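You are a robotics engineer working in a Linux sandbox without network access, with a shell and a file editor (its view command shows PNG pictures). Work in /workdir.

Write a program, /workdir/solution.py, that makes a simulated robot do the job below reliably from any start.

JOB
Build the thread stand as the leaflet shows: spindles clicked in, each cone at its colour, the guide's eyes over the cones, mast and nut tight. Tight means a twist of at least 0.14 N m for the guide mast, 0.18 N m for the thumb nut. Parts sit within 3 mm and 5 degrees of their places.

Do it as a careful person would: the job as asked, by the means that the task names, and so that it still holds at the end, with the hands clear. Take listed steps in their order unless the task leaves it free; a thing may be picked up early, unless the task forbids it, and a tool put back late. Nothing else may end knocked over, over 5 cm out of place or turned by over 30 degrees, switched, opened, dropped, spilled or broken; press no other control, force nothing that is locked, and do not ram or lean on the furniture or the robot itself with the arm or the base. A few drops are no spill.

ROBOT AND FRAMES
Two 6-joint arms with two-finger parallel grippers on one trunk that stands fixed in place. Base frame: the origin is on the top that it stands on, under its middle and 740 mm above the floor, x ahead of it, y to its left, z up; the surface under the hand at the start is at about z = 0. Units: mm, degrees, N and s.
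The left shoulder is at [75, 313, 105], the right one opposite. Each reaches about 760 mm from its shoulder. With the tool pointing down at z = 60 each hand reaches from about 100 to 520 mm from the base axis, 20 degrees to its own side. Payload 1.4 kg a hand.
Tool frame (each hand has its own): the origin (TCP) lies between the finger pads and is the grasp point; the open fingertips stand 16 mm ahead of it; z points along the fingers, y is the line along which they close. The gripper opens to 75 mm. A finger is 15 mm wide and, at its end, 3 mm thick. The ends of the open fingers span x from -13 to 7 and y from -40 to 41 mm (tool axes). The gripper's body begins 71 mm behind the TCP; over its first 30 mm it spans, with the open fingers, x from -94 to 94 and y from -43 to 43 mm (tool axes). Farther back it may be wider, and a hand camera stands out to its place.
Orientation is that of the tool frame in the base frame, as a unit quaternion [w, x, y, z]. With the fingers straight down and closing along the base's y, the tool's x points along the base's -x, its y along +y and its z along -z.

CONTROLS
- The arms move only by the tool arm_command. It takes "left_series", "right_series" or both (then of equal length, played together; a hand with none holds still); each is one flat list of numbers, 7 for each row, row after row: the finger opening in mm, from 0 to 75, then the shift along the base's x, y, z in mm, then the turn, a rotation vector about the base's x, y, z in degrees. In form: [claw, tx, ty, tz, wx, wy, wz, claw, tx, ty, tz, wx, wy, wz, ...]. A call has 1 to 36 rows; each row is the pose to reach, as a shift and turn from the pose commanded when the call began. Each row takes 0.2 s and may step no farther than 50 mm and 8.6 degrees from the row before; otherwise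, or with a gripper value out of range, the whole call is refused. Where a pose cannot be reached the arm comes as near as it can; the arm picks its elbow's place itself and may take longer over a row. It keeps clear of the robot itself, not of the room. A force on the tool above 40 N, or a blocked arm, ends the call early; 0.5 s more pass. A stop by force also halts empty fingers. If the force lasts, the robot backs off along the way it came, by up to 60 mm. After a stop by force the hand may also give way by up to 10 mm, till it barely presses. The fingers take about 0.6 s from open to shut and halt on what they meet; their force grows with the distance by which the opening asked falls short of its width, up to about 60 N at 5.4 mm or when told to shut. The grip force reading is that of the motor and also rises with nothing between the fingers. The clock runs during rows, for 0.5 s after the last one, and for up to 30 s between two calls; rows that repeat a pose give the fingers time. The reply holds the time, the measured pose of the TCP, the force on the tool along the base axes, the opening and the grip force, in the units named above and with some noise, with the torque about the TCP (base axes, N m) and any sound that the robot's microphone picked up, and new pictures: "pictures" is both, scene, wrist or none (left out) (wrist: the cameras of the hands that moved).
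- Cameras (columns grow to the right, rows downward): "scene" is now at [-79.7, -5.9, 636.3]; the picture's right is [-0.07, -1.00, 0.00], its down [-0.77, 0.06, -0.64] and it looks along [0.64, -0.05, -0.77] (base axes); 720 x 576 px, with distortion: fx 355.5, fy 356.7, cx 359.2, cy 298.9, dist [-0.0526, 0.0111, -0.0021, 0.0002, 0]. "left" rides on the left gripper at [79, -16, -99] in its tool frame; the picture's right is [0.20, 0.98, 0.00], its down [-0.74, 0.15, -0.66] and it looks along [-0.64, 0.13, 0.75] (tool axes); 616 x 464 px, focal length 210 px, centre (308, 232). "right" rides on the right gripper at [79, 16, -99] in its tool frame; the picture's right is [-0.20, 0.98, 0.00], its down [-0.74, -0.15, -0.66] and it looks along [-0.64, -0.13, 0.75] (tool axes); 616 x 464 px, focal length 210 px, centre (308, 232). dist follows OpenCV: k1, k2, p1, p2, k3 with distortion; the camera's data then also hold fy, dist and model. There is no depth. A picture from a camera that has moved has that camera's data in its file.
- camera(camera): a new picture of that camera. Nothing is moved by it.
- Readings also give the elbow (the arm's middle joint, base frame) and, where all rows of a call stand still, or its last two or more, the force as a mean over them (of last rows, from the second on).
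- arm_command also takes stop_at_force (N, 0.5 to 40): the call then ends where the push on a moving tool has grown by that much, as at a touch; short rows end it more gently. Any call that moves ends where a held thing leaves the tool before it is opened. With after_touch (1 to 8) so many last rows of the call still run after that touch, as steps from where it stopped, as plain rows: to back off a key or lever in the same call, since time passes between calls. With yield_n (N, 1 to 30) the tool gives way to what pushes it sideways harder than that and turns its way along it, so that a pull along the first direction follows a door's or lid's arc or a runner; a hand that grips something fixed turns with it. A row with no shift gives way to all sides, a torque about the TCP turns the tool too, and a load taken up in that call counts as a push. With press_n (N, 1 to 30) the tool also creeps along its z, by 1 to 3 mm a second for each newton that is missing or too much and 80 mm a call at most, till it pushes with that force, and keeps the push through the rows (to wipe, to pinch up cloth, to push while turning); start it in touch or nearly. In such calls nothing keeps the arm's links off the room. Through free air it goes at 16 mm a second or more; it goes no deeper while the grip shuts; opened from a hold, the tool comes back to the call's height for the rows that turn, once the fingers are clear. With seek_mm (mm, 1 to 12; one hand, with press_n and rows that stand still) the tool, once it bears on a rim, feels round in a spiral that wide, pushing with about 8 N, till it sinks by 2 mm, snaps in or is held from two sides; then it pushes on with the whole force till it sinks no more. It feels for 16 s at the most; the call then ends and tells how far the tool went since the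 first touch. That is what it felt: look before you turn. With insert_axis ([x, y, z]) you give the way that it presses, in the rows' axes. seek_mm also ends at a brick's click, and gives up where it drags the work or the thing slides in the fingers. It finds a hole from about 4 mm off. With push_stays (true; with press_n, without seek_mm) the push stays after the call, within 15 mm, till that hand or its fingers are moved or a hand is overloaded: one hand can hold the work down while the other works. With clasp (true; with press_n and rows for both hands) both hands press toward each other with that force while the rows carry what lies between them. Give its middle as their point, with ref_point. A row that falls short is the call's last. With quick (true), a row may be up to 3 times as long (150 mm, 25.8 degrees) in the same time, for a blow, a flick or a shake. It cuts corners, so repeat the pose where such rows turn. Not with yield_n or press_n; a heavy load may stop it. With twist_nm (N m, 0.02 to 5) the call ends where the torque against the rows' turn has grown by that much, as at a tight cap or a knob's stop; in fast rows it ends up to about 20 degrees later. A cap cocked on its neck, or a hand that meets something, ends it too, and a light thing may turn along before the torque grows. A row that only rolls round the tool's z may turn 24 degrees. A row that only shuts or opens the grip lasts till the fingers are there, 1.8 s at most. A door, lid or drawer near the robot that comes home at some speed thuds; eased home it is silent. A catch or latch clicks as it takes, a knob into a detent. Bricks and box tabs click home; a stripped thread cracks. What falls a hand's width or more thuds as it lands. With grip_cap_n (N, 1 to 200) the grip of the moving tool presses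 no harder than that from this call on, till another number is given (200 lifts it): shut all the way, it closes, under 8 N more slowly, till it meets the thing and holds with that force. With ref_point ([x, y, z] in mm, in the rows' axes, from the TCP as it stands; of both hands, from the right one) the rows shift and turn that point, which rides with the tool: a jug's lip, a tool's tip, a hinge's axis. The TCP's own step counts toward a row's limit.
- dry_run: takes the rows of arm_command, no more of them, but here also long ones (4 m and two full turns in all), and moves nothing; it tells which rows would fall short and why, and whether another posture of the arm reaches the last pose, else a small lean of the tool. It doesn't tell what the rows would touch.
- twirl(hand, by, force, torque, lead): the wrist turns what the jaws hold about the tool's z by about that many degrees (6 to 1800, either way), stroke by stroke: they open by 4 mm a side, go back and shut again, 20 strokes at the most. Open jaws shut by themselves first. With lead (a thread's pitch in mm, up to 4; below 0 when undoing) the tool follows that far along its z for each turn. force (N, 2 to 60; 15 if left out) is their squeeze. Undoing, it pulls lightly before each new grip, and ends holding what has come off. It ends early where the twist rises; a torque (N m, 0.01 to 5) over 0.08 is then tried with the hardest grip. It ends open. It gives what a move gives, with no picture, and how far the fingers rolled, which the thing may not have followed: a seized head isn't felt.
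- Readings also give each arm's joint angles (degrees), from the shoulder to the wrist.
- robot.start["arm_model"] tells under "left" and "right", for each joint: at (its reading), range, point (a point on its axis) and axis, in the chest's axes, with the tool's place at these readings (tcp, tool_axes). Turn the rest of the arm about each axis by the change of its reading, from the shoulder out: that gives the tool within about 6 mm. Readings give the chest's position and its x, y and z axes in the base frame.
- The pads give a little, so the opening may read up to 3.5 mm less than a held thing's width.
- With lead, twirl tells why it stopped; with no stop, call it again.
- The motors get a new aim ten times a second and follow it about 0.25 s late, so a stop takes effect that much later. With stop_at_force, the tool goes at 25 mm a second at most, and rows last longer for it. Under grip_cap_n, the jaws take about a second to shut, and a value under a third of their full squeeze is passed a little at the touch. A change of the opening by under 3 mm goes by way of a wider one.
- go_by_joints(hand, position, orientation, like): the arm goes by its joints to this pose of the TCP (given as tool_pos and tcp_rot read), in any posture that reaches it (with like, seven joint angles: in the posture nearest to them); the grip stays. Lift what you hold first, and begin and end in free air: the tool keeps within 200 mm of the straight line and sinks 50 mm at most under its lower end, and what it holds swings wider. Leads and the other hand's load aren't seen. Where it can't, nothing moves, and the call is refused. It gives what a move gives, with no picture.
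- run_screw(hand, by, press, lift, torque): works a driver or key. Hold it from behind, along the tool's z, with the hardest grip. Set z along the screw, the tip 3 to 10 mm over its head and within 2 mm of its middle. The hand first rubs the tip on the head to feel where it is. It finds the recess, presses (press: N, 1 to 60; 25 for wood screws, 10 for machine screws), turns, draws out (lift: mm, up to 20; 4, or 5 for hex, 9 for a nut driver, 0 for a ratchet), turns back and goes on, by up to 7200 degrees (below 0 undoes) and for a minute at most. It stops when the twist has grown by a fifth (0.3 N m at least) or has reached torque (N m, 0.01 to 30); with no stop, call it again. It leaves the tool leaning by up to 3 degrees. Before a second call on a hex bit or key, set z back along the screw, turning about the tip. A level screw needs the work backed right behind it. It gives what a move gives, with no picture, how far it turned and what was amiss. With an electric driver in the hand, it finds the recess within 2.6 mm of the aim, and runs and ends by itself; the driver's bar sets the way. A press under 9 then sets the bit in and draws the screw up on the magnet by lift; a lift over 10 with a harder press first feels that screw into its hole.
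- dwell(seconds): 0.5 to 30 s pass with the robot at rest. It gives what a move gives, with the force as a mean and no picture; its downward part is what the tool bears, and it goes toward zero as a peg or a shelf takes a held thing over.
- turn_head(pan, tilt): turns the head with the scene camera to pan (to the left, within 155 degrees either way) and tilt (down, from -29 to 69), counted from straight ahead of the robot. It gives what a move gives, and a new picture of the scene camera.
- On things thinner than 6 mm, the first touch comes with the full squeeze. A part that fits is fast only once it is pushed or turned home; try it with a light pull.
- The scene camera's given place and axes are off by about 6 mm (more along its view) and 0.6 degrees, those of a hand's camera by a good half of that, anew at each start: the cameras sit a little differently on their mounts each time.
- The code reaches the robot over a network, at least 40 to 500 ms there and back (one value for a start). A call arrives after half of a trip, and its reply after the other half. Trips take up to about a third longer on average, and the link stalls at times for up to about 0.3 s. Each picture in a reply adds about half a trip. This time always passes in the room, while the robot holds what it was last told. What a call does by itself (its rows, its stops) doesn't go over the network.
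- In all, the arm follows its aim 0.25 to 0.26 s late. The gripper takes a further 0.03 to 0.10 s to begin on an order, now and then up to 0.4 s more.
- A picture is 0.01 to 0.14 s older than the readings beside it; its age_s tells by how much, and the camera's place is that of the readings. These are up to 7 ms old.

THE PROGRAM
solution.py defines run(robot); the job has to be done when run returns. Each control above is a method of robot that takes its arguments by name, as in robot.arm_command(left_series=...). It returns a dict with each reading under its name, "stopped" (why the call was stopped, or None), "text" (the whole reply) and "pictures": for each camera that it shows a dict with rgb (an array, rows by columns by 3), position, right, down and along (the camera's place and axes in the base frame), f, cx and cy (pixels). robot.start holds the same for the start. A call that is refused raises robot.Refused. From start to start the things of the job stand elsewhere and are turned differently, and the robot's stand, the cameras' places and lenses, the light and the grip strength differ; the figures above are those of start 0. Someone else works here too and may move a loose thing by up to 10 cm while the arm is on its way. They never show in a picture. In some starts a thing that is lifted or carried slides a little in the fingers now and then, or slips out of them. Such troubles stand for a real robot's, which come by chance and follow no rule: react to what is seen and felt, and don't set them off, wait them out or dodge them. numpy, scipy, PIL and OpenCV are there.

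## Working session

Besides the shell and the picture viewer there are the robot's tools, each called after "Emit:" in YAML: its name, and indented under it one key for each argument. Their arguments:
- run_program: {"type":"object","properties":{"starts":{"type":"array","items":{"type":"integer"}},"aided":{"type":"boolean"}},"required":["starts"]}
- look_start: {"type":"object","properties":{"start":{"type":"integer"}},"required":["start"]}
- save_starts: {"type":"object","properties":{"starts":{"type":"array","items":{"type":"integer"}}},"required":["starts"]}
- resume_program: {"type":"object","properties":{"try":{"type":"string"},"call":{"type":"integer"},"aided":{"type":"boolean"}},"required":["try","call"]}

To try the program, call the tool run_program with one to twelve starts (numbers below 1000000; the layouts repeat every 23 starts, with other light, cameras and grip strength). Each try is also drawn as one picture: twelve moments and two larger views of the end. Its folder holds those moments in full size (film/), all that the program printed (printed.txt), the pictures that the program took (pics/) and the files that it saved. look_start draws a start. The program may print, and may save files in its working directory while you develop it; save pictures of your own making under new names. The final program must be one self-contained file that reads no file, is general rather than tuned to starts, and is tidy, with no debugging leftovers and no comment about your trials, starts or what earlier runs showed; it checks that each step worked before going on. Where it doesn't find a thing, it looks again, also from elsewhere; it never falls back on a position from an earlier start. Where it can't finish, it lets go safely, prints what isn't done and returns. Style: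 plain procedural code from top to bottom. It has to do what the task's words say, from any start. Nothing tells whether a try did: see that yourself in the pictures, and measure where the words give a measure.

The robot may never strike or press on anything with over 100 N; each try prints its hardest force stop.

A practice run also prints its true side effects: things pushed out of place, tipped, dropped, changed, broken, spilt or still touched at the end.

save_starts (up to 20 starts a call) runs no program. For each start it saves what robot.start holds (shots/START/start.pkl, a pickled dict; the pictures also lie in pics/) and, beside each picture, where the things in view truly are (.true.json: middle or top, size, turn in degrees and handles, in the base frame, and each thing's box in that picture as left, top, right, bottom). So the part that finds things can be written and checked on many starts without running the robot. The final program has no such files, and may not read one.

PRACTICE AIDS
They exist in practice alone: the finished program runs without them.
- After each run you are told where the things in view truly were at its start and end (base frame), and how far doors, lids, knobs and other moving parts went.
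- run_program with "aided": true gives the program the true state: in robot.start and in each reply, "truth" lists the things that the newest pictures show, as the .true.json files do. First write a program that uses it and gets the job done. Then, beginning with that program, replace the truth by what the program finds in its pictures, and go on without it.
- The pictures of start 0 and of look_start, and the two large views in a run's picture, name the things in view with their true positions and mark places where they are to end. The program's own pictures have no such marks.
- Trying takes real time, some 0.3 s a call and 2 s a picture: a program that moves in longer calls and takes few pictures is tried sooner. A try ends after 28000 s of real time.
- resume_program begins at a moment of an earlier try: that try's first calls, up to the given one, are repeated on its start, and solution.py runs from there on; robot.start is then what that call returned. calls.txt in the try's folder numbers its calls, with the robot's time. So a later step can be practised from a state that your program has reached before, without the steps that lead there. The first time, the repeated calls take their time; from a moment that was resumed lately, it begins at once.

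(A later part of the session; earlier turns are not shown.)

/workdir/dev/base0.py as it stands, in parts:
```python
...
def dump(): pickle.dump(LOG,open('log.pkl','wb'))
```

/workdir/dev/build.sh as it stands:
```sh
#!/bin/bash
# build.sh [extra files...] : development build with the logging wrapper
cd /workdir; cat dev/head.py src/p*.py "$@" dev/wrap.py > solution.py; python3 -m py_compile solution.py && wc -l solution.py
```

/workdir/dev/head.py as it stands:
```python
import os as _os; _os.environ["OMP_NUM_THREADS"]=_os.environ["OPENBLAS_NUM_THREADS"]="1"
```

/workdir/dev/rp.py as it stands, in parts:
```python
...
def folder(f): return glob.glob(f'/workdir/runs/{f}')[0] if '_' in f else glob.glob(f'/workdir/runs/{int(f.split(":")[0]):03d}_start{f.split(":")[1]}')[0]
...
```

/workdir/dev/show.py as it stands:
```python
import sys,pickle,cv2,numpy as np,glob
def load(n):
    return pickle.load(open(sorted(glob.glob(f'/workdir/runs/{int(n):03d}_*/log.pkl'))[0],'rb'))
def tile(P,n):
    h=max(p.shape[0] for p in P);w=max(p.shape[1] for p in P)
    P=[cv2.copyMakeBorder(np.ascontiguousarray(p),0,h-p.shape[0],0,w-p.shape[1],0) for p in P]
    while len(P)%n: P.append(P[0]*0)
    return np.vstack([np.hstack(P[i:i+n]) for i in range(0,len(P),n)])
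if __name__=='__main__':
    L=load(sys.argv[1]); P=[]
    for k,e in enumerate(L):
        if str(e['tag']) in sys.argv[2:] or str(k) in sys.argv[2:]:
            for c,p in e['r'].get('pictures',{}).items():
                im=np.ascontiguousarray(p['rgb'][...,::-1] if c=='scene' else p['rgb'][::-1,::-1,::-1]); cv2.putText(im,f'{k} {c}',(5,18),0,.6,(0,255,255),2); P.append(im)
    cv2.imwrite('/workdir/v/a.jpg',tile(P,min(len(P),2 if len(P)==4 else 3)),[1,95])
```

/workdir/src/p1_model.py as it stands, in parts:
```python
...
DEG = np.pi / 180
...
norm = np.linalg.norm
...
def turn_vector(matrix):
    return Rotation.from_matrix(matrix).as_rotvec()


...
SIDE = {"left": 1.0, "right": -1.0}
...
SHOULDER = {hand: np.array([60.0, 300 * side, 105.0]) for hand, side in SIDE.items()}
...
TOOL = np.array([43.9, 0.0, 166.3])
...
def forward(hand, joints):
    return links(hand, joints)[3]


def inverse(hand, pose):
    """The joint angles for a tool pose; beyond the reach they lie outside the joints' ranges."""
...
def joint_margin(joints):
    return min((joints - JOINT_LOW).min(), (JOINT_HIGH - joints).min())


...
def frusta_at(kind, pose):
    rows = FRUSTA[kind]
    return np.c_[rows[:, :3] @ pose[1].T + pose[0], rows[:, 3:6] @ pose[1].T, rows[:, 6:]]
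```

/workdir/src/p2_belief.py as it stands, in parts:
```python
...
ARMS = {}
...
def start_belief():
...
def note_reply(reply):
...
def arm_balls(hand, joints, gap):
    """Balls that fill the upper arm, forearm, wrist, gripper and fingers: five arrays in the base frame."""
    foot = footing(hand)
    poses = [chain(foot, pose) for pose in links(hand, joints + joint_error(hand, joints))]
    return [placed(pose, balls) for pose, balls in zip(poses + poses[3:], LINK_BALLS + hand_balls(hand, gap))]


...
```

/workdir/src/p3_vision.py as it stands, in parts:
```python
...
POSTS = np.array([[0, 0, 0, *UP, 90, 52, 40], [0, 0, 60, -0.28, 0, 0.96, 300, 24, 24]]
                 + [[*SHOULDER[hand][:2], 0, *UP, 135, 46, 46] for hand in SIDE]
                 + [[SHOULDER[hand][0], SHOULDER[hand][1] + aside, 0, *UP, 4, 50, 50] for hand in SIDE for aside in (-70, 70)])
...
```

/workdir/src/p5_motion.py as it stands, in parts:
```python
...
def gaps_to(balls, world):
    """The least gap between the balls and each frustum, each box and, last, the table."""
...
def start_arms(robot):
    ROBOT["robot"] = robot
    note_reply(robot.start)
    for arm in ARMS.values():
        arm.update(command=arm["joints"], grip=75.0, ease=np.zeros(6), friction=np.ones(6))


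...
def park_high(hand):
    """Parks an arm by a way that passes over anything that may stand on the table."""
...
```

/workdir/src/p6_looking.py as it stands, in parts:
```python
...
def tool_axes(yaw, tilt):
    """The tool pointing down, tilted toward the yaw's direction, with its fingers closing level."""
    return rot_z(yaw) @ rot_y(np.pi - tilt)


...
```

View /workdir/runs/014_start9/film.png

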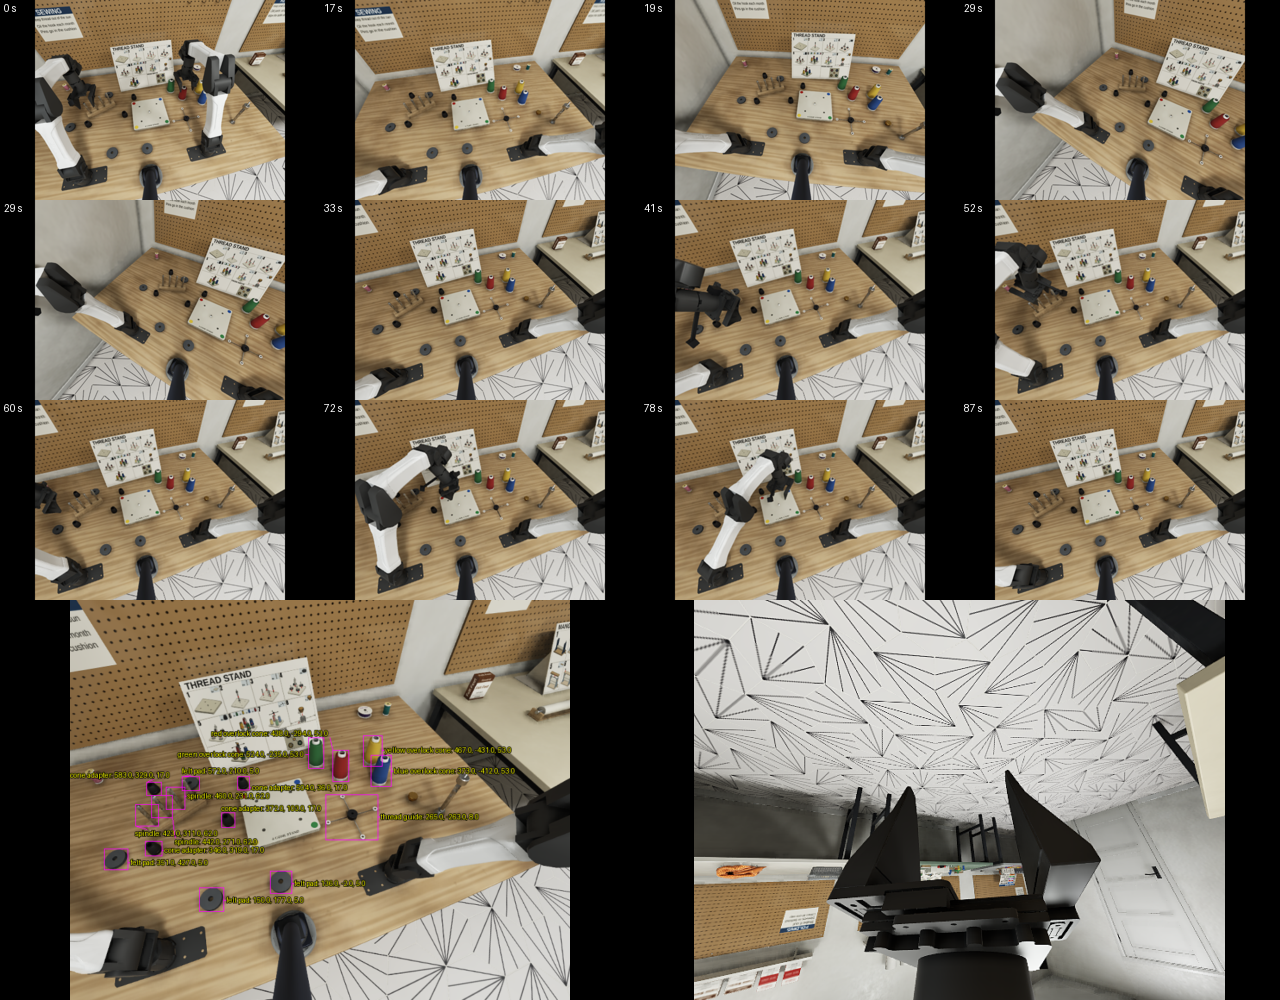

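```bash
cd /workdir/dev; cat lib.py | head -60; cat rp.py; cat ed.py; cat > t8.py <<'E'
from lib import *
import pickle
L=pickle.load(open('../runs/014_start9/log.pkl','rb'))
for i in (1,2,31,32,33):
    r=L[i]['r']; print(i,L[i]['name'],r.get('left_tool_pos'),r.get('left_joint angles'),r.get('left_elbow'))
start_belief(); note_reply(L[32]['r'])
for b in arm_balls('left',ARMS['left']['joints'],75): print((b[:,1]+b[:,3]).max(), b[(b[:,1]+b[:,3]).argmax()])
E
python3 t8.py; sed -n 1,75p ../runs/014_start13/dbg.txt | cut -c1-220
```

```text
import os,sys,glob,pickle,json,time
sys.path.insert(0,'/workdir/dev')
from show import tile
for _f in sorted(glob.glob('/workdir/src/p*.py')): exec(compile(open(_f).read(),_f,'exec'))
def dbg(*a):
    if os.environ.get("ECHO"): print(*a)
    NOTES.append(a)
NOTES=[]
np.set_printoptions(suppress=True,linewidth=190,precision=2)
def ortho(view,name,rgb,w=40,z0=-8,z1=None,s=6,draw=True):
    kind=PARTS[name]['kind'];pose=PARTS[name]['fit']['pose'] if PARTS[name].get('fit') else part_pose(name); eye=camera_pose(view)[0]
    z1=z1 or HEIGHT[kind]+8; c=pose[0]+pose[1][:,2]*(z0+z1)/2
    d=(c-eye)/norm(c-eye); u=np.cross(d,pose[1][:,2]);u/=norm(u); v=np.cross(u,d); hh=max((z1-z0)/2,w*.8)
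    a,b=np.meshgrid(np.arange(-w,w,1/s),np.arange(hh,-hh,-1/s))
    im=cv2.remap(np.ascontiguousarray(rgb[...,::-1]),np.float32(pixels_of(view,c+a[...,None]*u+b[...,None]*v)),None,cv2.INTER_CUBIC); im=(255*(im/255)**.7).astype(np.uint8)
    if draw:
      for X in outline(view,kind,pose,standing_frusta(name))[0]:
        r=X-eye; Y=eye+r*((c-eye)@d)/(r@d)-c; cv2.circle(im,(int((Y@u+w)*s+.5),int((hh-Y@v)*s+.5)),1,(255,0,255),-1)
    return im
def overlay(view,rgb,names=None,s=1):
    im=np.ascontiguousarray(rgb[...,::-1]).copy(); im[cv2.Canny(view['hidden'].astype(np.uint8)*255,50,100)>0]=(255,255,0); im=cv2.resize(im,None,fx=s,fy=s,interpolation=cv2.INTER_CUBIC)
    for n in names or PARTS:
        X=outline(view,PARTS[n]['kind'],part_pose(n),standing_frusta(n))[0]
        for u,v in ((pixels_of(view,X)+.5)*s).astype(int): im[v:v+1+(s>1),u:u+1+(s>1)]=(255,0,255)
    return im if view['camera']=='scene' else np.ascontiguousarray(im[::-1,::-1])
def report():
    sd=np.sqrt(np.diag(BELIEF['cov']))
    for h in SIDE:
        sc=np.r_[np.full(18,1/DEG),1,1,1,np.full(3,1/DEG),1,1,1,np.full(3,1/DEG)]; v=value(h)*sc; s=sd[BELIEF['slots'][h]]*sc
        print(h,'off',v[:6],'flex',v[7:11],'play',v[12:18],'seat',v[18:24],'foot',v[24:],'sd',s[18:21])
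    print('scene',value('scene')*np.r_[1,1,1,np.full(3,1/DEG)],'plate',part_pose('plate')[0],heading(part_pose('plate')[1])/DEG)
"""Replay: rp.replay(run_folder, hook) runs that try's own solution.py (or the given one) on its logged replies."""
import os,sys,glob,pickle,cv2,numpy as np,re
os.environ["REPLAY"]="1"
from show import tile
class Done(BaseException): pass
def folder(f): return glob.glob(f'/workdir/runs/{f}')[0] if '_' in f else glob.glob(f'/workdir/runs/{int(f.split(":")[0]):03d}_start{f.split(":")[1]}')[0]
def pics(d):
    L=pickle.load(open(d+'/log.pkl','rb')); F=sorted(glob.glob(d+'/pics/*.png'),key=lambda f:int(os.path.basename(f).split('_')[0])); F=[f for f in F if not os.path.basename(f).startswith('000')]
    need=[(i,c) for i,e in enumerate(L) if i and e['r'] for c in e['r']['pictures']]
    return L,dict(zip(need,F[-len(need):] if len(F)>len(need) and os.environ.get('TAIL') else F))
class Fake:
    class Refused(Exception): pass
    def __init__(s,d,stop): s.L,s.F=pics(d); s.start=s.L[0]['r']; s.i=0; s.stop=stop
    def __getattr__(s,name):
        def call(**k):
            s.i+=1
            if s.i>=len(s.L) or s.i>s.stop: raise Done
            e=s.L[s.i]
            if e['name']!=name: print('diverged at',s.i,name,e['name']); raise Done
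            if e['r'] is None: raise s.Refused(e['refused'])
            r=dict(e['r']); r['pictures']={c:dict(p,rgb=cv2.imread(s.F[s.i,c])[...,::-1]) for c,p in r['pictures'].items()}
            return r
        return call
def overlay(G,view,names=None,s=1):
    im=np.uint8(view['rgb'][...,::-1]).copy(); im=cv2.resize(im,None,fx=s,fy=s,interpolation=cv2.INTER_CUBIC)
    for n in G['PARTS'] if names is None else names:
        X=G['outline'](view,G['PARTS'][n]['kind'],G['part_pose'](n),G['standing_frusta'](n))[0]
        for u,v in ((G['pixels_of'](view,X)+.5)*s).astype(int): im[v:v+1+(s>2),u:u+1+(s>2)]=(255,0,255)
    return im if view['camera']=='scene' else np.ascontiguousarray(im[::-1,::-1])
def replay(f,stop=10**9,hook=None,src=None):
    d=folder(f); G={}; exec(compile(open(src or d+'/solution.py').read(),'solution.py','exec'),G); R=Fake(d,stop); G['R']=R
    if hook:
        look=G['look']
        def hooked(*a,**k):
            v=look(*a,**k); hook(G,R.i,v); return v
        G['look']=hooked
    try: G['run'](R)
    except Done: pass
    return G
if __name__=='__main__':
    # rp.py raw|fit RUN:START scale idx...
    mode,f,s=sys.argv[1],sys.argv[2],float(sys.argv[3]); want=list(map(int,sys.argv[4:])); P=[]
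    def add(i,im):
        if s>1: h,w=im.shape[:2]; im=np.ascontiguousarray(im[int(h*.3):int(h*.88),int(w*.27):int(w*.73)])
        cv2.putText(im,str(i),(5,18),0,.6,(0,255,255),2); P.append(im)
    if mode=='raw':
        L,F=pics(folder(f))
        for w in want:
            (i,c),p=max(((k,p) for k,p in F.items() if k[0]<=w),key=lambda x:x[0]); im=cv2.resize(cv2.imread(p),None,fx=s,fy=s,interpolation=cv2.INTER_CUBIC); add(i,im if c=='scene' else np.ascontiguousarray(im[::-1,::-1]))
    else: replay(f,max(want),lambda G,i,v: add(i,overlay(G,v,s=s)) if i in want else None)
    cv2.imwrite('/workdir/v/a.jpg',tile(P,min(len(P),2 if len(P)==4 else 3)),[1,92])
def sub(f,a,b):
    import glob
    f=glob.glob(f'/workdir/src/{f}*')[0] if '/' not in f else f
    s=open(f).read(); assert s.count(a)==1,(f,s.count(a),a); open(f,'w').write(s.replace(a,b))
def setfn(f,name,text):
    import glob,re
    f=glob.glob(f'/workdir/src/{f}*')[0]; s=open(f).read()
    m=re.search(r'^def '+name+r'\(.*?(?=\n\n\n|\Z)',s,re.S|re.M); assert m,name
    open(f,'w').write(s[:m.start()]+text.strip('\n')+s[m.end():] if text else s[:m.start()]+s[m.end()+3:])
1 arm_command [-248.0, 607.6, 218.3] [-134.9, 30.9, 0.0, 43.6, 80.9, 90.6, 0.4] [-49.8, 409.9, 332.1]
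2 go_by_joints [-248.2, 607.2, 218.3] [-134.9, 30.8, 0.0, 43.8, 80.9, 90.6, 0.4] [-49.0, 410.1, 331.9]
31 camera None None None
32 arm_command [143.6, 726.0, 204.7] [-78.9, 32.5, 0.0, 43.8, 81.9, 90.8, 3.8] [91.1, 458.9, 328.2]
33 go_by_joints [147.6, 727.3, 207.7] [-78.5, 32.7, 0.0, 42.8, 82.0, 90.9, 4.0] [93.0, 459.1, 327.0]
513.2208203363086 [ 91.47 461.22 326.1   52.  ]
720.1435145907617 [134.59 682.14 439.93  38.  ]
806.8430658388324 [150.73 764.84 392.82  42.  ]
794.4226206821306 [120.14 786.42 290.78   8.  ]
802.9189972455285 [ 83.97 790.92 285.03  12.  ]
[6]   look scene 
[6] find red scene 0.74 [492.   6.   0.]
[6] find blue scene 0.76 [273. -51.   0.]
[6] find green scene 0.76 [373.  79.   0.]
[6] find yellow scene 0.68 [ 308. -147.    0.]
[6] find guide scene 0.81 [231.  90.   0.]
[6] find pad 0 scene 0.83 [193. 610.   0.]
[6] find pad 1 scene 0.79 [289. 696.   0.]
[6] find pad 2 scene 0.79 [451. 279.   0.]
[6] find pad 3 scene 0.77 [470. 361.   0.]
[6] find adapter 0 scene 0.84 [182. 445.   0.]
[6] find adapter 1 scene 0.83 [482. 552.   0.]
[6] find adapter 2 scene 0.36 [ 415. -440.    0.]
[6] find adapter 3 scene 0.36 [ 415. -440.    0.]
[6] find nut scene 0.71 [120. -12.   0.]
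[6] find mast scene 0.58 [ 105. -137.    0.]
[6] rack 0.57 [402.38 512.     9.  ]
[8]   look scene plate:Y nut:Y guide:Y blue:Y yellow:Y green:Y adapter 0:Y red:Y pad 2:Y pad 0:Y pad 3:Y pad 1:Y adapter 1:Y mast:Y spindle 0:Y spindle 1:Y spindle 2:Y spindle 3:Y
[8] find adapter 2 scene 0.84 [210. 761.   0.]
[8] find adapter 3 scene 0.31 [127. 891.   0.]
[10]   look scene plate:Y nut:Y guide:Y blue:Y yellow:Y green:Y adapter 0:Y red:Y pad 2:Y pad 3:Y mast:Y
[10] find adapter 3 scene 0.39 [ 402. -438.    0.]
[13]   look left plate:Y(0.99/0.80/0.6/1.6) guide:Y blue:Y green:Y red:Y pad 2:Y adapter 0:Y
[13] find adapter 3 left 0.25 [ 638. -176.    0.]
[16]   look left plate:Y(0.99/0.86/0.9/2.3) pad 2:Y pad 3:Y adapter 0:Y adapter 1:Y pad 0:Y spindle 0:Y spindle 1:N(0.65/0.30/0.7/0.4) spindle 2:Y spindle 3:Y
[16] find adapter 3 left 0.74 [ 94. 508.   0.]
[19]   look left plate:Y(0.98/0.92/0.7/1.4) pad 3:Y adapter 1:Y pad 2:Y guide:Y green:Y nut:Y blue:Y red:Y spindle 0:Y
[22]   look left plate:Y(0.97/0.94/0.5/0.7) pad 2:Y pad 3:Y green:Y adapter 1:Y red:Y spindle 0:Y spindle 1:Y spindle 2:Y spindle 3:Y
[25]   look left plate:Y(0.97/0.92/0.8/0.8) pad 3:Y pad 2:Y guide:Y green:Y nut:Y blue:Y red:Y mast:Y
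[28]   look left plate:Y(0.92/0.92/0.7/0.8) adapter 0:Y guide:Y pad 2:Y green:Y pad 3:Y pad 0:Y red:Y pad 1:Y spindle 2:Y spindle 3:Y
[34]   look right plate:Y(0.98/0.63/1.0/1.2) guide:Y green:Y red:Y pad 2:Y adapter 0:Y pad 3:Y
[37]   look right plate:Y(0.99/0.78/0.9/0.6) nut:Y guide:Y blue:Y green:Y yellow:Y mast:Y
[40]   look right plate:Y(0.87/0.32/1.0/1.1) yellow:Y blue:Y nut:Y red:Y green:Y guide:Y pad 2:Y mast:Y
[43]   look right plate:Y(0.96/0.60/0.5/0.7) yellow:Y blue:Y nut:Y guide:Y green:Y red:Y pad 2:Y
[46]   look right plate:Y(0.93/0.65/0.9/1.2) guide:Y pad 2:Y pad 3:Y adapter 0:Y adapter 3:Y adapter 1:Y spindle 0:Y spindle 1:Y spindle 2:Y
[49]   look right plate:Y(0.99/0.67/0.5/1.0) guide:Y green:Y red:Y adapter 3:Y pad 3:Y
[49] missing []
[49] STATE mast [0. 0. 0.]
[49] PLAN mast left 0.15 40.00
[56]   look left mast:N(0.34/0.28/0.7/1.7)
[56]   hover [0. 0. 0.]
[56] TROUBLE the mast is not where it was
[62]   look scene plate:Y nut:Y guide:Y blue:Y yellow:Y green:Y adapter 0:Y red:Y pad 2:Y pad 3:Y pad 0:Y pad 1:Y adapter 1:Y mast:N(0.05/0.06/1.0/0.0) spindle 0:Y spindle 1:Y spindle 2:Y spindle 3:Y
[62] find mast scene 0.47 [ 430. -435.    0.]
[64]   look scene plate:Y nut:Y guide:Y blue:Y yellow:Y green:Y adapter 0:Y red:Y pad 2:Y pad 0:Y pad 3:Y pad 1:Y adapter 1:Y adapter 2:Y mast:N(0.07/0.06/1.0/0.1) spindle 0:Y spindle 1:Y spindle 2:Y spindle 3:Y
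[64] find mast scene 0.38 [462.  85.   0.]
[66]   look scene plate:Y nut:Y guide:Y blue:Y yellow:Y green:Y adapter 0:Y red:Y pad 2:Y pad 3:Y mast:N(0.08/0.05/1.0/0.1)
[66] find mast scene 0.50 [ 428. -445.    0.]
[66] STATE mast [0. 0. 0.]
[66] PLAN mast right 0.44 60.00
[69]   look right mast:N(0.36/0.25/0.5/2.2)
[69]   hover [0. 0. 0.]
[69] TROUBLE the mast is not where it was
[74]   look scene plate:Y nut:Y guide:Y blue:Y yellow:Y green:Y adapter 0:Y red:Y pad 2:Y pad 3:Y pad 0:Y pad 1:Y adapter 1:Y mast:N(0.15/0.13/1.0/0.1) spindle 0:Y spindle 1:Y spindle 2:Y spindle 3:Y
[74] find mast scene 0.47 [ 428. -433.    0.]
[76]   look scene plate:Y nut:Y guide:Y blue:Y yellow:Y green:Y adapter 0:Y red:Y pad 2:Y pad 0:Y pad 3:Y pad 1:Y adapter 1:Y adapter 2:Y spindle 0:Y spindle 1:Y spindle 2:Y spindle 3:Y
[76] find mast scene 0.39 [518.  88.   0.]
[78]   look scene plate:Y nut:Y guide:Y blue:Y yellow:Y green:Y adapter 0:Y red:Y pad 2:Y pad 3:Y mast:Y
[78] STATE mast [0. 0. 0.]
[78] PLAN mast right 0.44 60.00
[81]   look right mast:N(0.37/0.26/0.5/1.8)
[81]   hover [0. 0. 0.]
[81] TROUBLE the mast is not where it was
[86]   look scene plate:Y nut:Y guide:Y blue:Y yellow:Y green:Y adapter 0:Y red:Y pad 2:Y pad 3:Y pad 0:Y pad 1:Y adapter 1:Y mast:N(0.15/0.13/1.0/0.3) spindle 0:Y spindle 1:Y spindle 2:Y spindle 3:Y
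[86] find mast scene 0.46 [ 428. -433.    0.]
[88]   look scene plate:Y nut:Y guide:Y blue:Y yellow:Y green:Y adapter 0:Y red:Y pad 2:Y pad 0:Y pad 3:Y pad 1:Y adapter 1:Y adapter 2:Y spindle 0:Y spindle 1:Y spindle 2:Y spindle 3:Y
[88] find mast scene 0.39 [460.  85.   0.]
[90]   look scene plate:Y nut:Y guide:Y blue:Y yellow:Y green:Y adapter 0:Y red:Y pad 2:Y pad 3:Y mast:Y
[90] STATE mast [0. 0. 0.]
[90] PLAN mast right 0.44 60.00
[93]   look right mast:N(0.37/0.27/0.5/2.2)
[93]   hover [0. 0. 0.]
[93] TROUBLE the mast is not where it was
[98]   look scene plate:Y nut:Y guide:Y blue:Y yellow:Y green:Y adapter 0:Y red:Y pad 2:Y pad 3:Y pad 0:Y pad 1:Y adapter 1:Y mast:N(0.16/0.13/1.0/0.1) spindle 0:Y spindle 1:Y spindle 2:Y spindle 3:Y
[98] find mast scene 0.47 [ 429. -434.    0.]
```

```bash
cd /workdir/dev; sed -n 50,64p ../runs/014_start13/calls.txt | cut -c1-200; python3 rp.py raw 14:13 1 10 56 62 66; cat ../runs/014_start13/printed.txt | tail -30 | cut -c1-400
```

```text
50 120.6 s arm_command
51 123.5 s arm_command
52 124.3 s go_by_joints
53 132.3 s arm_command
54 135.6 s arm_command
55 136.4 s go_by_joints
56 136.4 s camera
57 137.7 s arm_command
58 145.7 s arm_command
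59 148.7 s arm_command
60 149.5 s go_by_joints
61 150.9 s turn_head
62 151.0 s camera
63 153.2 s turn_head
64 153.3 s camera
the mast is not where it was
the mast is not where it was
the mast is not where it was
the mast is not where it was
calls 839 cpu 93 real 2109
```

View /workdir/v/a.jpg

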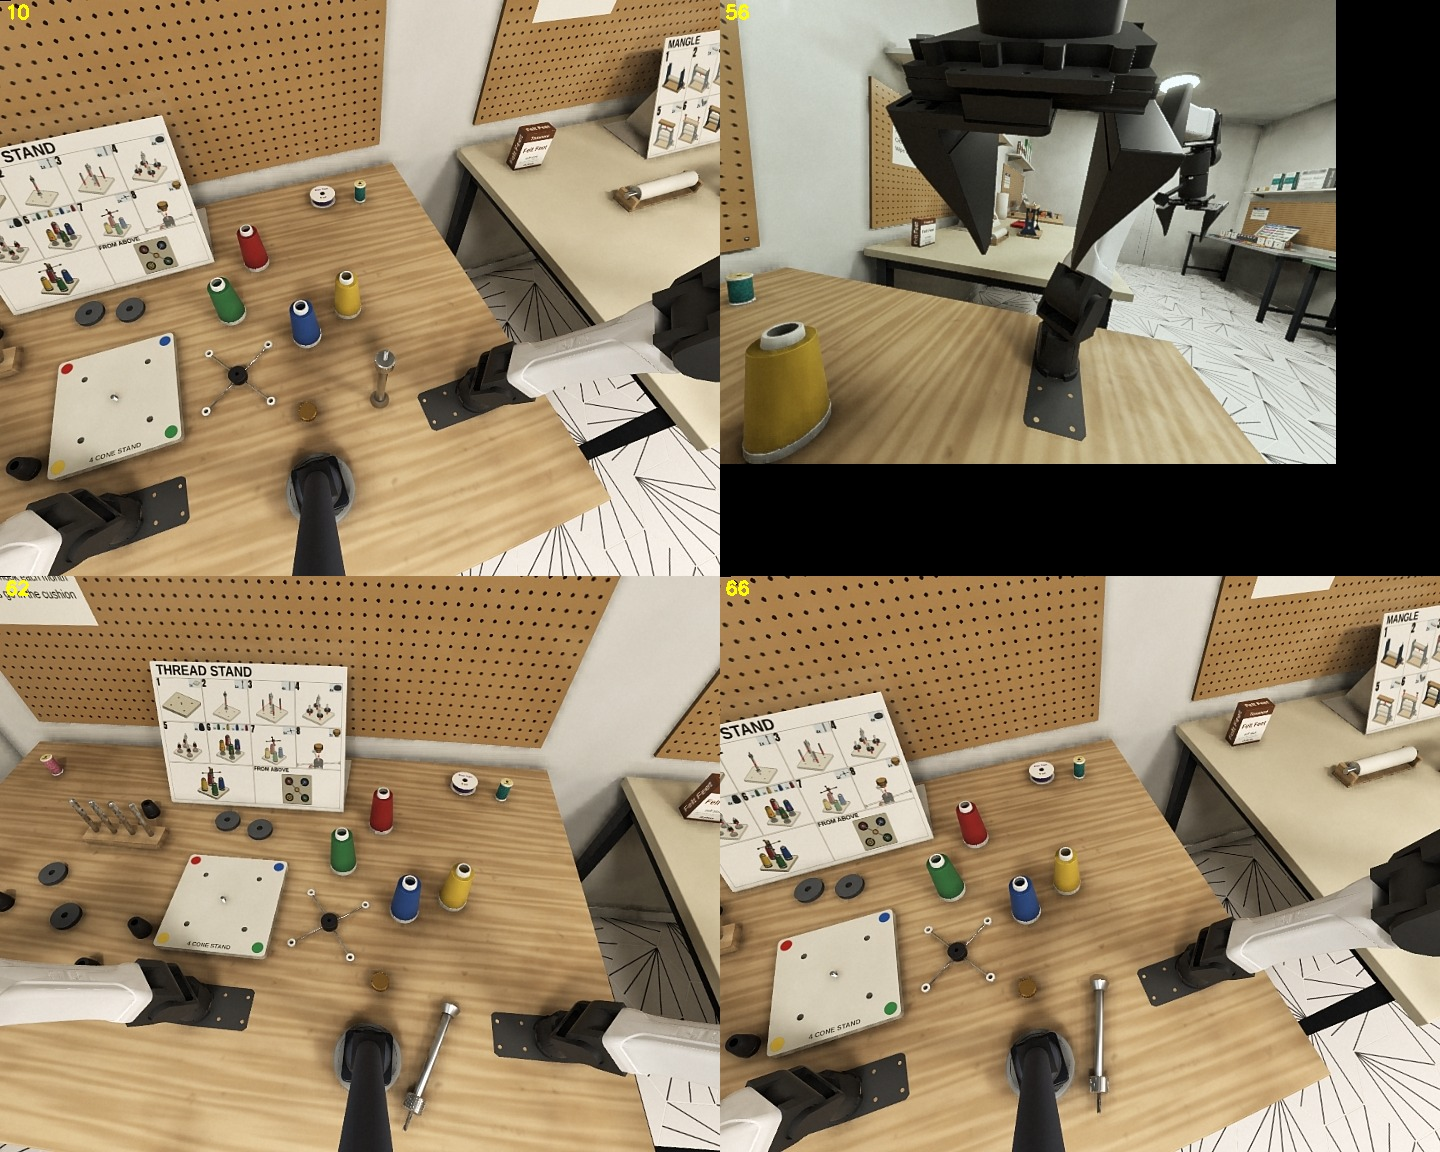

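```bash
cd /workdir/dev; cat > t8.py <<'E'
from lib import *
import pickle
L=pickle.load(open('../runs/014_start13/log.pkl','rb'))
start_belief(); note_reply(L[0]['r'])
world=(frusta_at('mast',(np.array([105,-136,0.]),np.eye(3))),[])
for i in range(29,57):
    r=L[i]['r']
    if r and 'left_tool_pos' in r:
        note_reply(r)
        print(i,L[i]['name'],[[round(gaps_to(b,world)[:-1].min()) for b in arm_balls(h,ARMS[h]['joints'],75)] for h in SIDE], ARMS['right']['joints']/DEG, [l for l in r['text'].split('\n') if 'heard' in l or 'leant' in l])
E
python3 t8.py; grep -h "would meet" ../runs/014_start*/dbg.txt | head -3; python3 - <<'E'
import pickle
L=pickle.load(open('/workdir/runs/014_start19/log.pkl','rb'))
for i in (245,282,461,464,470): print(i,L[i]['r']['text'][:700],'\n')
E
```

```text
29 arm_command [[415, 550, 763, 694, 771], [150, 319, 545, 456, 550]] [-135.03   30.38   44.31   80.47    0.08    0.14] []
30 go_by_joints [[415, 550, 763, 694, 771], [150, 319, 545, 456, 550]] [-135.03   30.38   44.31   80.47    0.08    0.14] []
31 arm_command [[415, 550, 763, 694, 771], [92, 183, 232, 108, 211]] [70.24  4.82 76.55 58.4  -0.27 -0.29] []
32 arm_command [[415, 550, 763, 694, 771], [92, 183, 232, 108, 211]] [71.9   4.7  76.63 58.27 -0.24 -0.23] []
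33 go_by_joints [[415, 550, 763, 694, 771], [92, 183, 232, 108, 211]] [71.9   4.7  76.63 58.27 -0.24 -0.23] []
35 arm_command [[415, 550, 763, 694, 771], [85, 172, 268, 207, 173]] [91.55 12.1  58.2  83.94 27.68 99.16] []
36 go_by_joints [[415, 550, 763, 694, 771], [85, 172, 268, 207, 173]] [91.55 12.12 58.16 83.97 27.68 99.16] []
38 arm_command [[415, 550, 763, 694, 771], [105, 198, 229, 163, 128]] [ 26.08   0.53  94.18  76.39 -32.24 -75.77] []
39 go_by_joints [[415, 550, 763, 694, 771], [105, 198, 229, 164, 128]] [ 25.99   0.55  94.15  76.43 -32.25 -75.85] []
41 arm_command [[415, 550, 763, 694, 771], [98, 187, 192, 65, 130]] [49.41  2.1  92.49 67.85 -2.59  0.75] []
42 go_by_joints [[415, 550, 763, 694, 771], [98, 187, 192, 65, 130]] [49.41  2.1  92.49 67.85 -2.59  0.75] []
44 arm_command [[415, 550, 763, 694, 771], [0, 83, 292, 261, 249]] [ 61.71  54.99  30.16  83.64 -25.51 -62.68] []
45 go_by_joints [[415, 550, 763, 694, 771], [0, 83, 294, 263, 251]] [ 61.74  54.87  28.97  83.53 -25.55 -62.6 ] []
47 arm_command [[415, 550, 763, 694, 771], [-27, 73, 287, 184, 274]] [72.64 56.48 29.27 84.41 -0.89 10.9 ] []
48 go_by_joints [[415, 550, 763, 694, 771], [-28, 73, 287, 184, 273]] [72.65 56.65 29.2  84.59 -0.87 10.91] []
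50 arm_command [[415, 550, 763, 694, 771], [155, 332, 562, 468, 572]] [-103.14   31.47   45.79   80.19    0.5     1.93] []
51 arm_command [[415, 550, 763, 694, 771], [150, 318, 544, 452, 547]] [-135.04   29.78   46.56   79.98    0.35   -0.3 ] []
52 go_by_joints [[415, 550, 763, 694, 771], [150, 318, 544, 452, 547]] [-135.01   29.9    46.33   80.1     0.36   -0.28] []
53 arm_command [[337, 330, 297, 216, 183], [150, 318, 544, 453, 547]] [-135.05   29.95   46.08   80.18    0.27   -0.29] []
54 arm_command [[349, 238, 193, 95, 36], [150, 318, 544, 453, 547]] [-135.05   29.84   46.23   80.04    0.22   -0.29] []
55 go_by_joints [[349, 238, 193, 95, 36], [150, 318, 544, 453, 548]] [-135.06   29.89   46.13   80.09    0.22   -0.3 ] []
[423] TEXT left hand out of reach, approached as far as the arm can: row 1 (row 1: the arm would meet the robot's body; short by 8.0 mm and 1.0 degrees)
[424] TEXT left hand out of reach, approached as far as the arm can: row 1 (row 1: the arm would meet the robot's body; short by 6.0 mm and 0.0 degrees)
[425] TEXT left hand out of reach, approached as far as the arm can: row 1 (row 1: the arm would meet the robot's body; short by 8.0 mm and 1.0 degrees)
245 clock: 508.2
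left_tool_pos: [245.4, 143.7, 87.9]
left_tcp_rot: [0.409, 0.136, 0.901, -0.048]
left_wrist_force: [-11.1, 5.2, 25.3]
left_wrist_torque: [0.26, 0.2, 0.08]
left_finger_gap: 10.7
left_grasp_force: 49.9
left_joint angles: [55.0, -36.6, 0.0, 147.3, 28.2, 118.6, 26.9]
left_elbow: [-18.9, 412.9, 317.1]
left hand out of reach, approached as far as the arm can: row 5 (row 5: the arm would meet the robot's body; short by 16.0 mm and 3.0 degrees)
right_tool_pos: [-246.6, -608.1, 219.8]
right_tcp_rot: [0.085, 0.902, 0.374, -0.199]
right_wrist_force: [0.1, 0.1, 0.2]
right_wrist_torque: [0.02, -0.01, 0.0]
right_finger_gap: 75.0
right_grasp_force: 0.0
right_joint angles: [-135.0, 30.2, 0.0, 44 

282 clock: 557.0
left_tool_pos: [240.0, 265.2, 86.4]
left_tcp_rot: [0.333, 0.359, 0.863, -0.125]
left_wrist_force: [-6.5, -0.3, 23.5]
left_wrist_torque: [-0.19, 0.06, -0.05]
left_finger_gap: 10.7
left_grasp_force: 49.8
left_joint angles: [-8.0, -44.3, 0.0, 145.7, 49.5, 58.9, -44.9]
left_elbow: [-103.1, 277.0, 294.1]
left hand out of reach, approached as far as the arm can: row 5 (row 5: the arm would meet the robot's body; short by 7.0 mm and 2.0 degrees)
right_tool_pos: [-246.6, -608.1, 219.8]
right_tcp_rot: [0.085, 0.902, 0.374, -0.199]
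right_wrist_force: [-0.2, 0.2, 0.2]
right_wrist_torque: [0.0, -0.02, -0.03]
right_finger_gap: 75.0
right_grasp_force: 0.0
right_joint angles: [-135.0, 30.2, 0. 

461 clock: 827.1
left_tool_pos: [157.0, 321.0, 79.3]
left_tcp_rot: [0.002, -0.486, 0.874, 0.01]
left_wrist_force: [-0.1, 0.2, 1.6]
left_wrist_torque: [0.04, 0.07, 0.02]
left_finger_gap: 58.0
left_grasp_force: 0.1
left_joint angles: [-24.5, -31.7, 0.0, 137.6, 74.0, 91.1, 33.7]
left_elbow: [-48.0, 251.0, 330.1]
left hand out of reach, approached as far as the arm can: row 18 (row 18: the arm would meet the robot's body; short by 7.0 mm and 1.0 degrees)
right_tool_pos: [-246.6, -608.1, 219.8]
right_tcp_rot: [0.085, 0.902, 0.374, -0.199]
right_wrist_force: [-0.2, -0.5, -0.9]
right_wrist_torque: [0.0, 0.02, -0.02]
right_finger_gap: 75.0
right_grasp_force: 0.1
right_joint angles: [-135.0, 30.2, 0.0, 4 

464 clock: 829.1
left_tool_pos: [158.4, 321.4, 71.8]
left_tcp_rot: [0.003, -0.485, 0.874, 0.01]
left_wrist_force: [0.8, 0.8, 1.0]
left_wrist_torque: [-0.03, 0.03, 0.01]
left_finger_gap: 58.0
left_grasp_force: 0.1
left_joint angles: [-24.4, -31.5, 0.0, 139.2, 71.9, 91.1, 33.7]
left_elbow: [-46.9, 250.9, 329.9]
left hand out of reach, approached as far as the arm can: row 1 (row 1: the arm would meet the robot's body; short by 10.0 mm and 1.0 degrees)
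right_tool_pos: [-246.6, -608.1, 219.8]
right_tcp_rot: [0.085, 0.902, 0.374, -0.199]
right_wrist_force: [-0.4, 0.3, 0.4]
right_wrist_torque: [0.01, -0.02, -0.01]
right_finger_gap: 75.0
right_grasp_force: 0.1
right_joint angles: [-135.0, 30.2, 0.0, 44 

470 clock: 833.5
left_tool_pos: [158.3, 321.3, 71.4]
left_tcp_rot: [0.003, -0.485, 0.874, 0.01]
left_wrist_force: [0.8, -0.1, 0.8]
left_wrist_torque: [-0.01, 0.02, 0.01]
left_finger_gap: 58.0
left_grasp_force: 0.1
left_joint angles: [-24.3, -31.5, 0.0, 139.3, 71.9, 91.1, 33.7]
left_elbow: [-46.9, 250.9, 329.9]
left hand out of reach, approached as far as the arm can: row 1 (row 1: the arm would meet the robot's body; short by 10.0 mm and 1.0 degrees)
right_tool_pos: [-246.6, -608.1, 219.8]
right_tcp_rot: [0.085, 0.902, 0.374, -0.199]
right_wrist_force: [0.3, -0.9, -0.4]
right_wrist_torque: [0.0, 0.01, -0.02]
right_finger_gap: 75.0
right_grasp_force: 0.1
right_joint angles: [-135.0, 30.2, 0.0, 44 
```

```bash
cd /workdir/dev; cat > tm.py <<'E'
import pickle,sys,collections,glob
from rp import folder
L=pickle.load(open(folder(sys.argv[1])+'/log.pkl','rb'))
T=collections.defaultdict(lambda:[0,0,0]); c=0
for e in L[1:]:
    if not e['r']: continue
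    w=[x for x in e['who'] if x not in('act','play','call','follow','install')]
    k='/'.join(w[-3:] if len(sys.argv)<3 else w[-1:]); t=e['r'].get('clock',c)
    T[k][0]+=1;T[k][1]+=t-c;T[k][2]+=e['dt'];c=t
for k,v in sorted(T.items(),key=lambda x:-x[1][2])[:28]: print(f'{k:45s} n={v[0]:3d} sim={v[1]:6.0f} real={v[2]:6.0f}')
print([sum(v[i] for v in T.values()) for i in range(3)])
E
python3 tm.py 14:0
cat > e_dry.py <<'E'


def run(robot):
    start_belief(); start_arms(robot)
    rng = np.random.default_rng(1)
    park_high("right")
    hand = "left"
    start = forward(hand, ARMS[hand]["joints"])
    data = []
    for n in range(260):
        while True:
            r, a, z = rng.uniform(60, 300), rng.uniform(-100, 100) * DEG, rng.uniform(10, 200)
            yaw, tilt = a + rng.uniform(-110, 110) * DEG, rng.uniform(-30, 75) * DEG
            pose = (SHOULDER[hand] * [1, 1, 0] + [r * np.cos(a), r * np.sin(a), z], tool_axes(yaw, tilt))
            q = inverse(hand, pose)
            if joint_margin(q) < 3 * DEG or abs(q[0]) > 115 * DEG or norm((pose[0] - pose[1] @ TOOL - SHOULDER[hand])[:2]) < 70: continue
            balls = arm_balls(hand, q, 60)
            mine = np.vstack(balls[2:])
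            g = min(gaps_to(mine, (POSTS, []))[:3].min(), (norm(mine[:, None, :3] - balls[0][:, :3], axis=2) - mine[:, 3:] - balls[0][:, 3]).min())
            if -15 < g < 75: break
        series = []
        for joints in np.linspace(np.array([q[0], 0.1, 1.6, 1.2, q[4], q[5]]), q, 5):
            place, axes = forward(hand, joints)
            series += [60, *(place - start[0]), *(turn_vector(axes @ start[1].T) / DEG)]
        try: text = robot.dry_run(left_series=[float(x) for x in series])["text"]
        except robot.Refused as x: text = "REFUSED " + str(x)
        data.append((q, text))
    import pickle; pickle.dump(data, open("dry.pkl", "wb"))
E
./build.sh dev/e_dry.py
```

```text
screw_on                                      n= 66 sim=   408 real=  1017
screw_on/set_grip                             n= 66 sim=   120 real=   261
screw_on/relax                                n= 31 sim=    34 real=   146
insert/settle/nudge                           n= 47 sim=    92 real=   131
slide_on/shift                                n= 13 sim=    56 real=   130
pick/travel                                   n= 22 sim=   144 real=   127
pick/shift                                    n= 38 sim=   108 real=   122
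check_hold/look/snap                          n= 87 sim=     0 real=   118
slide_on/insert/travel                        n= 13 sim=    81 real=   111
slide_on/insert/shift                         n= 26 sim=    70 real=   106
calibrate/travel                              n= 14 sim=    89 real=    73
pick/park/travel                              n= 14 sim=    84 real=    70
click_in/press                                n= 16 sim=    43 real=    70
pick/settle/nudge                             n= 36 sim=    74 real=    62
pick/look/snap                                n= 57 sim=     0 real=    59
slide_on/let_go/set_grip                      n= 13 sim=    27 real=    57
screw_on/insert/shift                         n=  8 sim=    21 real=    53
click_in/press/relax                          n= 16 sim=    21 real=    41
screw_on/look/snap                            n= 34 sim=     0 real=    37
pick/set_grip                                 n= 19 sim=    31 real=    36
click_in/insert/travel                        n=  4 sim=    23 real=    34
slide_on/let_go                               n= 13 sim=    31 real=    31
insert/travel/take_stand                      n= 19 sim=    20 real=    29
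click_in/insert/shift                         n=  8 sim=    21 real=    28
screw_on/shift                                n=  2 sim=     7 real=    27
pick/travel/take_stand                        n= 19 sim=    20 real=    20
calibrate/travel/take_stand                   n= 14 sim=    15 real=    19
screw_on/insert/travel                        n=  2 sim=    14 real=    19
[789, 1748.7, 3178.0380675792694]
1704 solution.py
```

Emit:
run_program:
  starts: [0]

```text
start 0: the program ran to its end; ended at 105 s after 262 calls; force stops 0; side effects: none; picture: runs/015_start0/film.png
truly, at the start (base frame, mm): felt pad middle [177.0, 162.0, 5.0], turned -60.0 degrees; cone adapter middle [363.0, 368.0, 17.0], turned -119.0 degrees; red overlock cone middle [565.0, -216.0, 53.0], turned 169.0 degrees; felt pad middle [279.0, 229.0, 5.0], turned -56.0 degrees; cone adapter middle [436.0, 359.0, 17.0], turned 91.0 degrees; blue overlock cone middle [396.0, -340.0, 53.0], turned -42.0 degrees; felt pad middle [514.0, 158.0, 5.0], turned 83.0 degrees; cone adapter middle [521.0, 513.0, 17.0], turned -22.0 degrees; yellow overlock cone middle [535.0, -307.0, 53.0], turned 134.0 degrees; felt pad middle [399.0, 257.0, 5.0], turned 137.0 degrees; cone adapter middle [347.0, 444.0, 17.0], turned 1.0 degrees; green overlock cone middle [444.0, -235.0, 53.0], turned 74.0 degrees; thread guide middle [202.0, -180.0, 8.0], turned -75.0 degrees; spindle middle [501.0, 382.0, 62.0], turned -91.0 degrees; spindle middle [500.0, 338.0, 62.0], turned -91.0 degrees; spindle middle [499.0, 294.0, 62.0], turned -91.0 degrees
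truly, at the end (base frame, mm): felt pad middle [177.0, 162.0, 5.0], turned -60.0 degrees; cone adapter middle [363.0, 368.0, 17.0], turned -119.0 degrees; red overlock cone middle [565.0, -216.0, 53.0], turned 169.0 degrees; felt pad middle [279.0, 229.0, 5.0], turned -56.0 degrees; cone adapter middle [436.0, 359.0, 17.0], turned 91.0 degrees; blue overlock cone middle [396.0, -340.0, 53.0], turned -42.0 degrees; felt pad middle [514.0, 158.0, 5.0], turned 83.0 degrees; cone adapter middle [521.0, 513.0, 17.0], turned -22.0 degrees; yellow overlock cone middle [535.0, -307.0, 53.0], turned 134.0 degrees; felt pad middle [399.0, 257.0, 5.0], turned 137.0 degrees; cone adapter middle [347.0, 444.0, 17.0], turned 1.0 degrees; green overlock cone middle [444.0, -235.0, 53.0], turned 74.0 degrees; thread guide middle [202.0, -180.0, 8.0], turned -75.0 degrees; spindle middle [501.0, 382.0, 62.0], turned -91.0 degrees; spindle middle [500.0, 338.0, 62.0], turned -91.0 degrees; spindle middle [499.0, 294.0, 62.0], turned -91.0 degrees
calls 263 cpu 1 real 102
```

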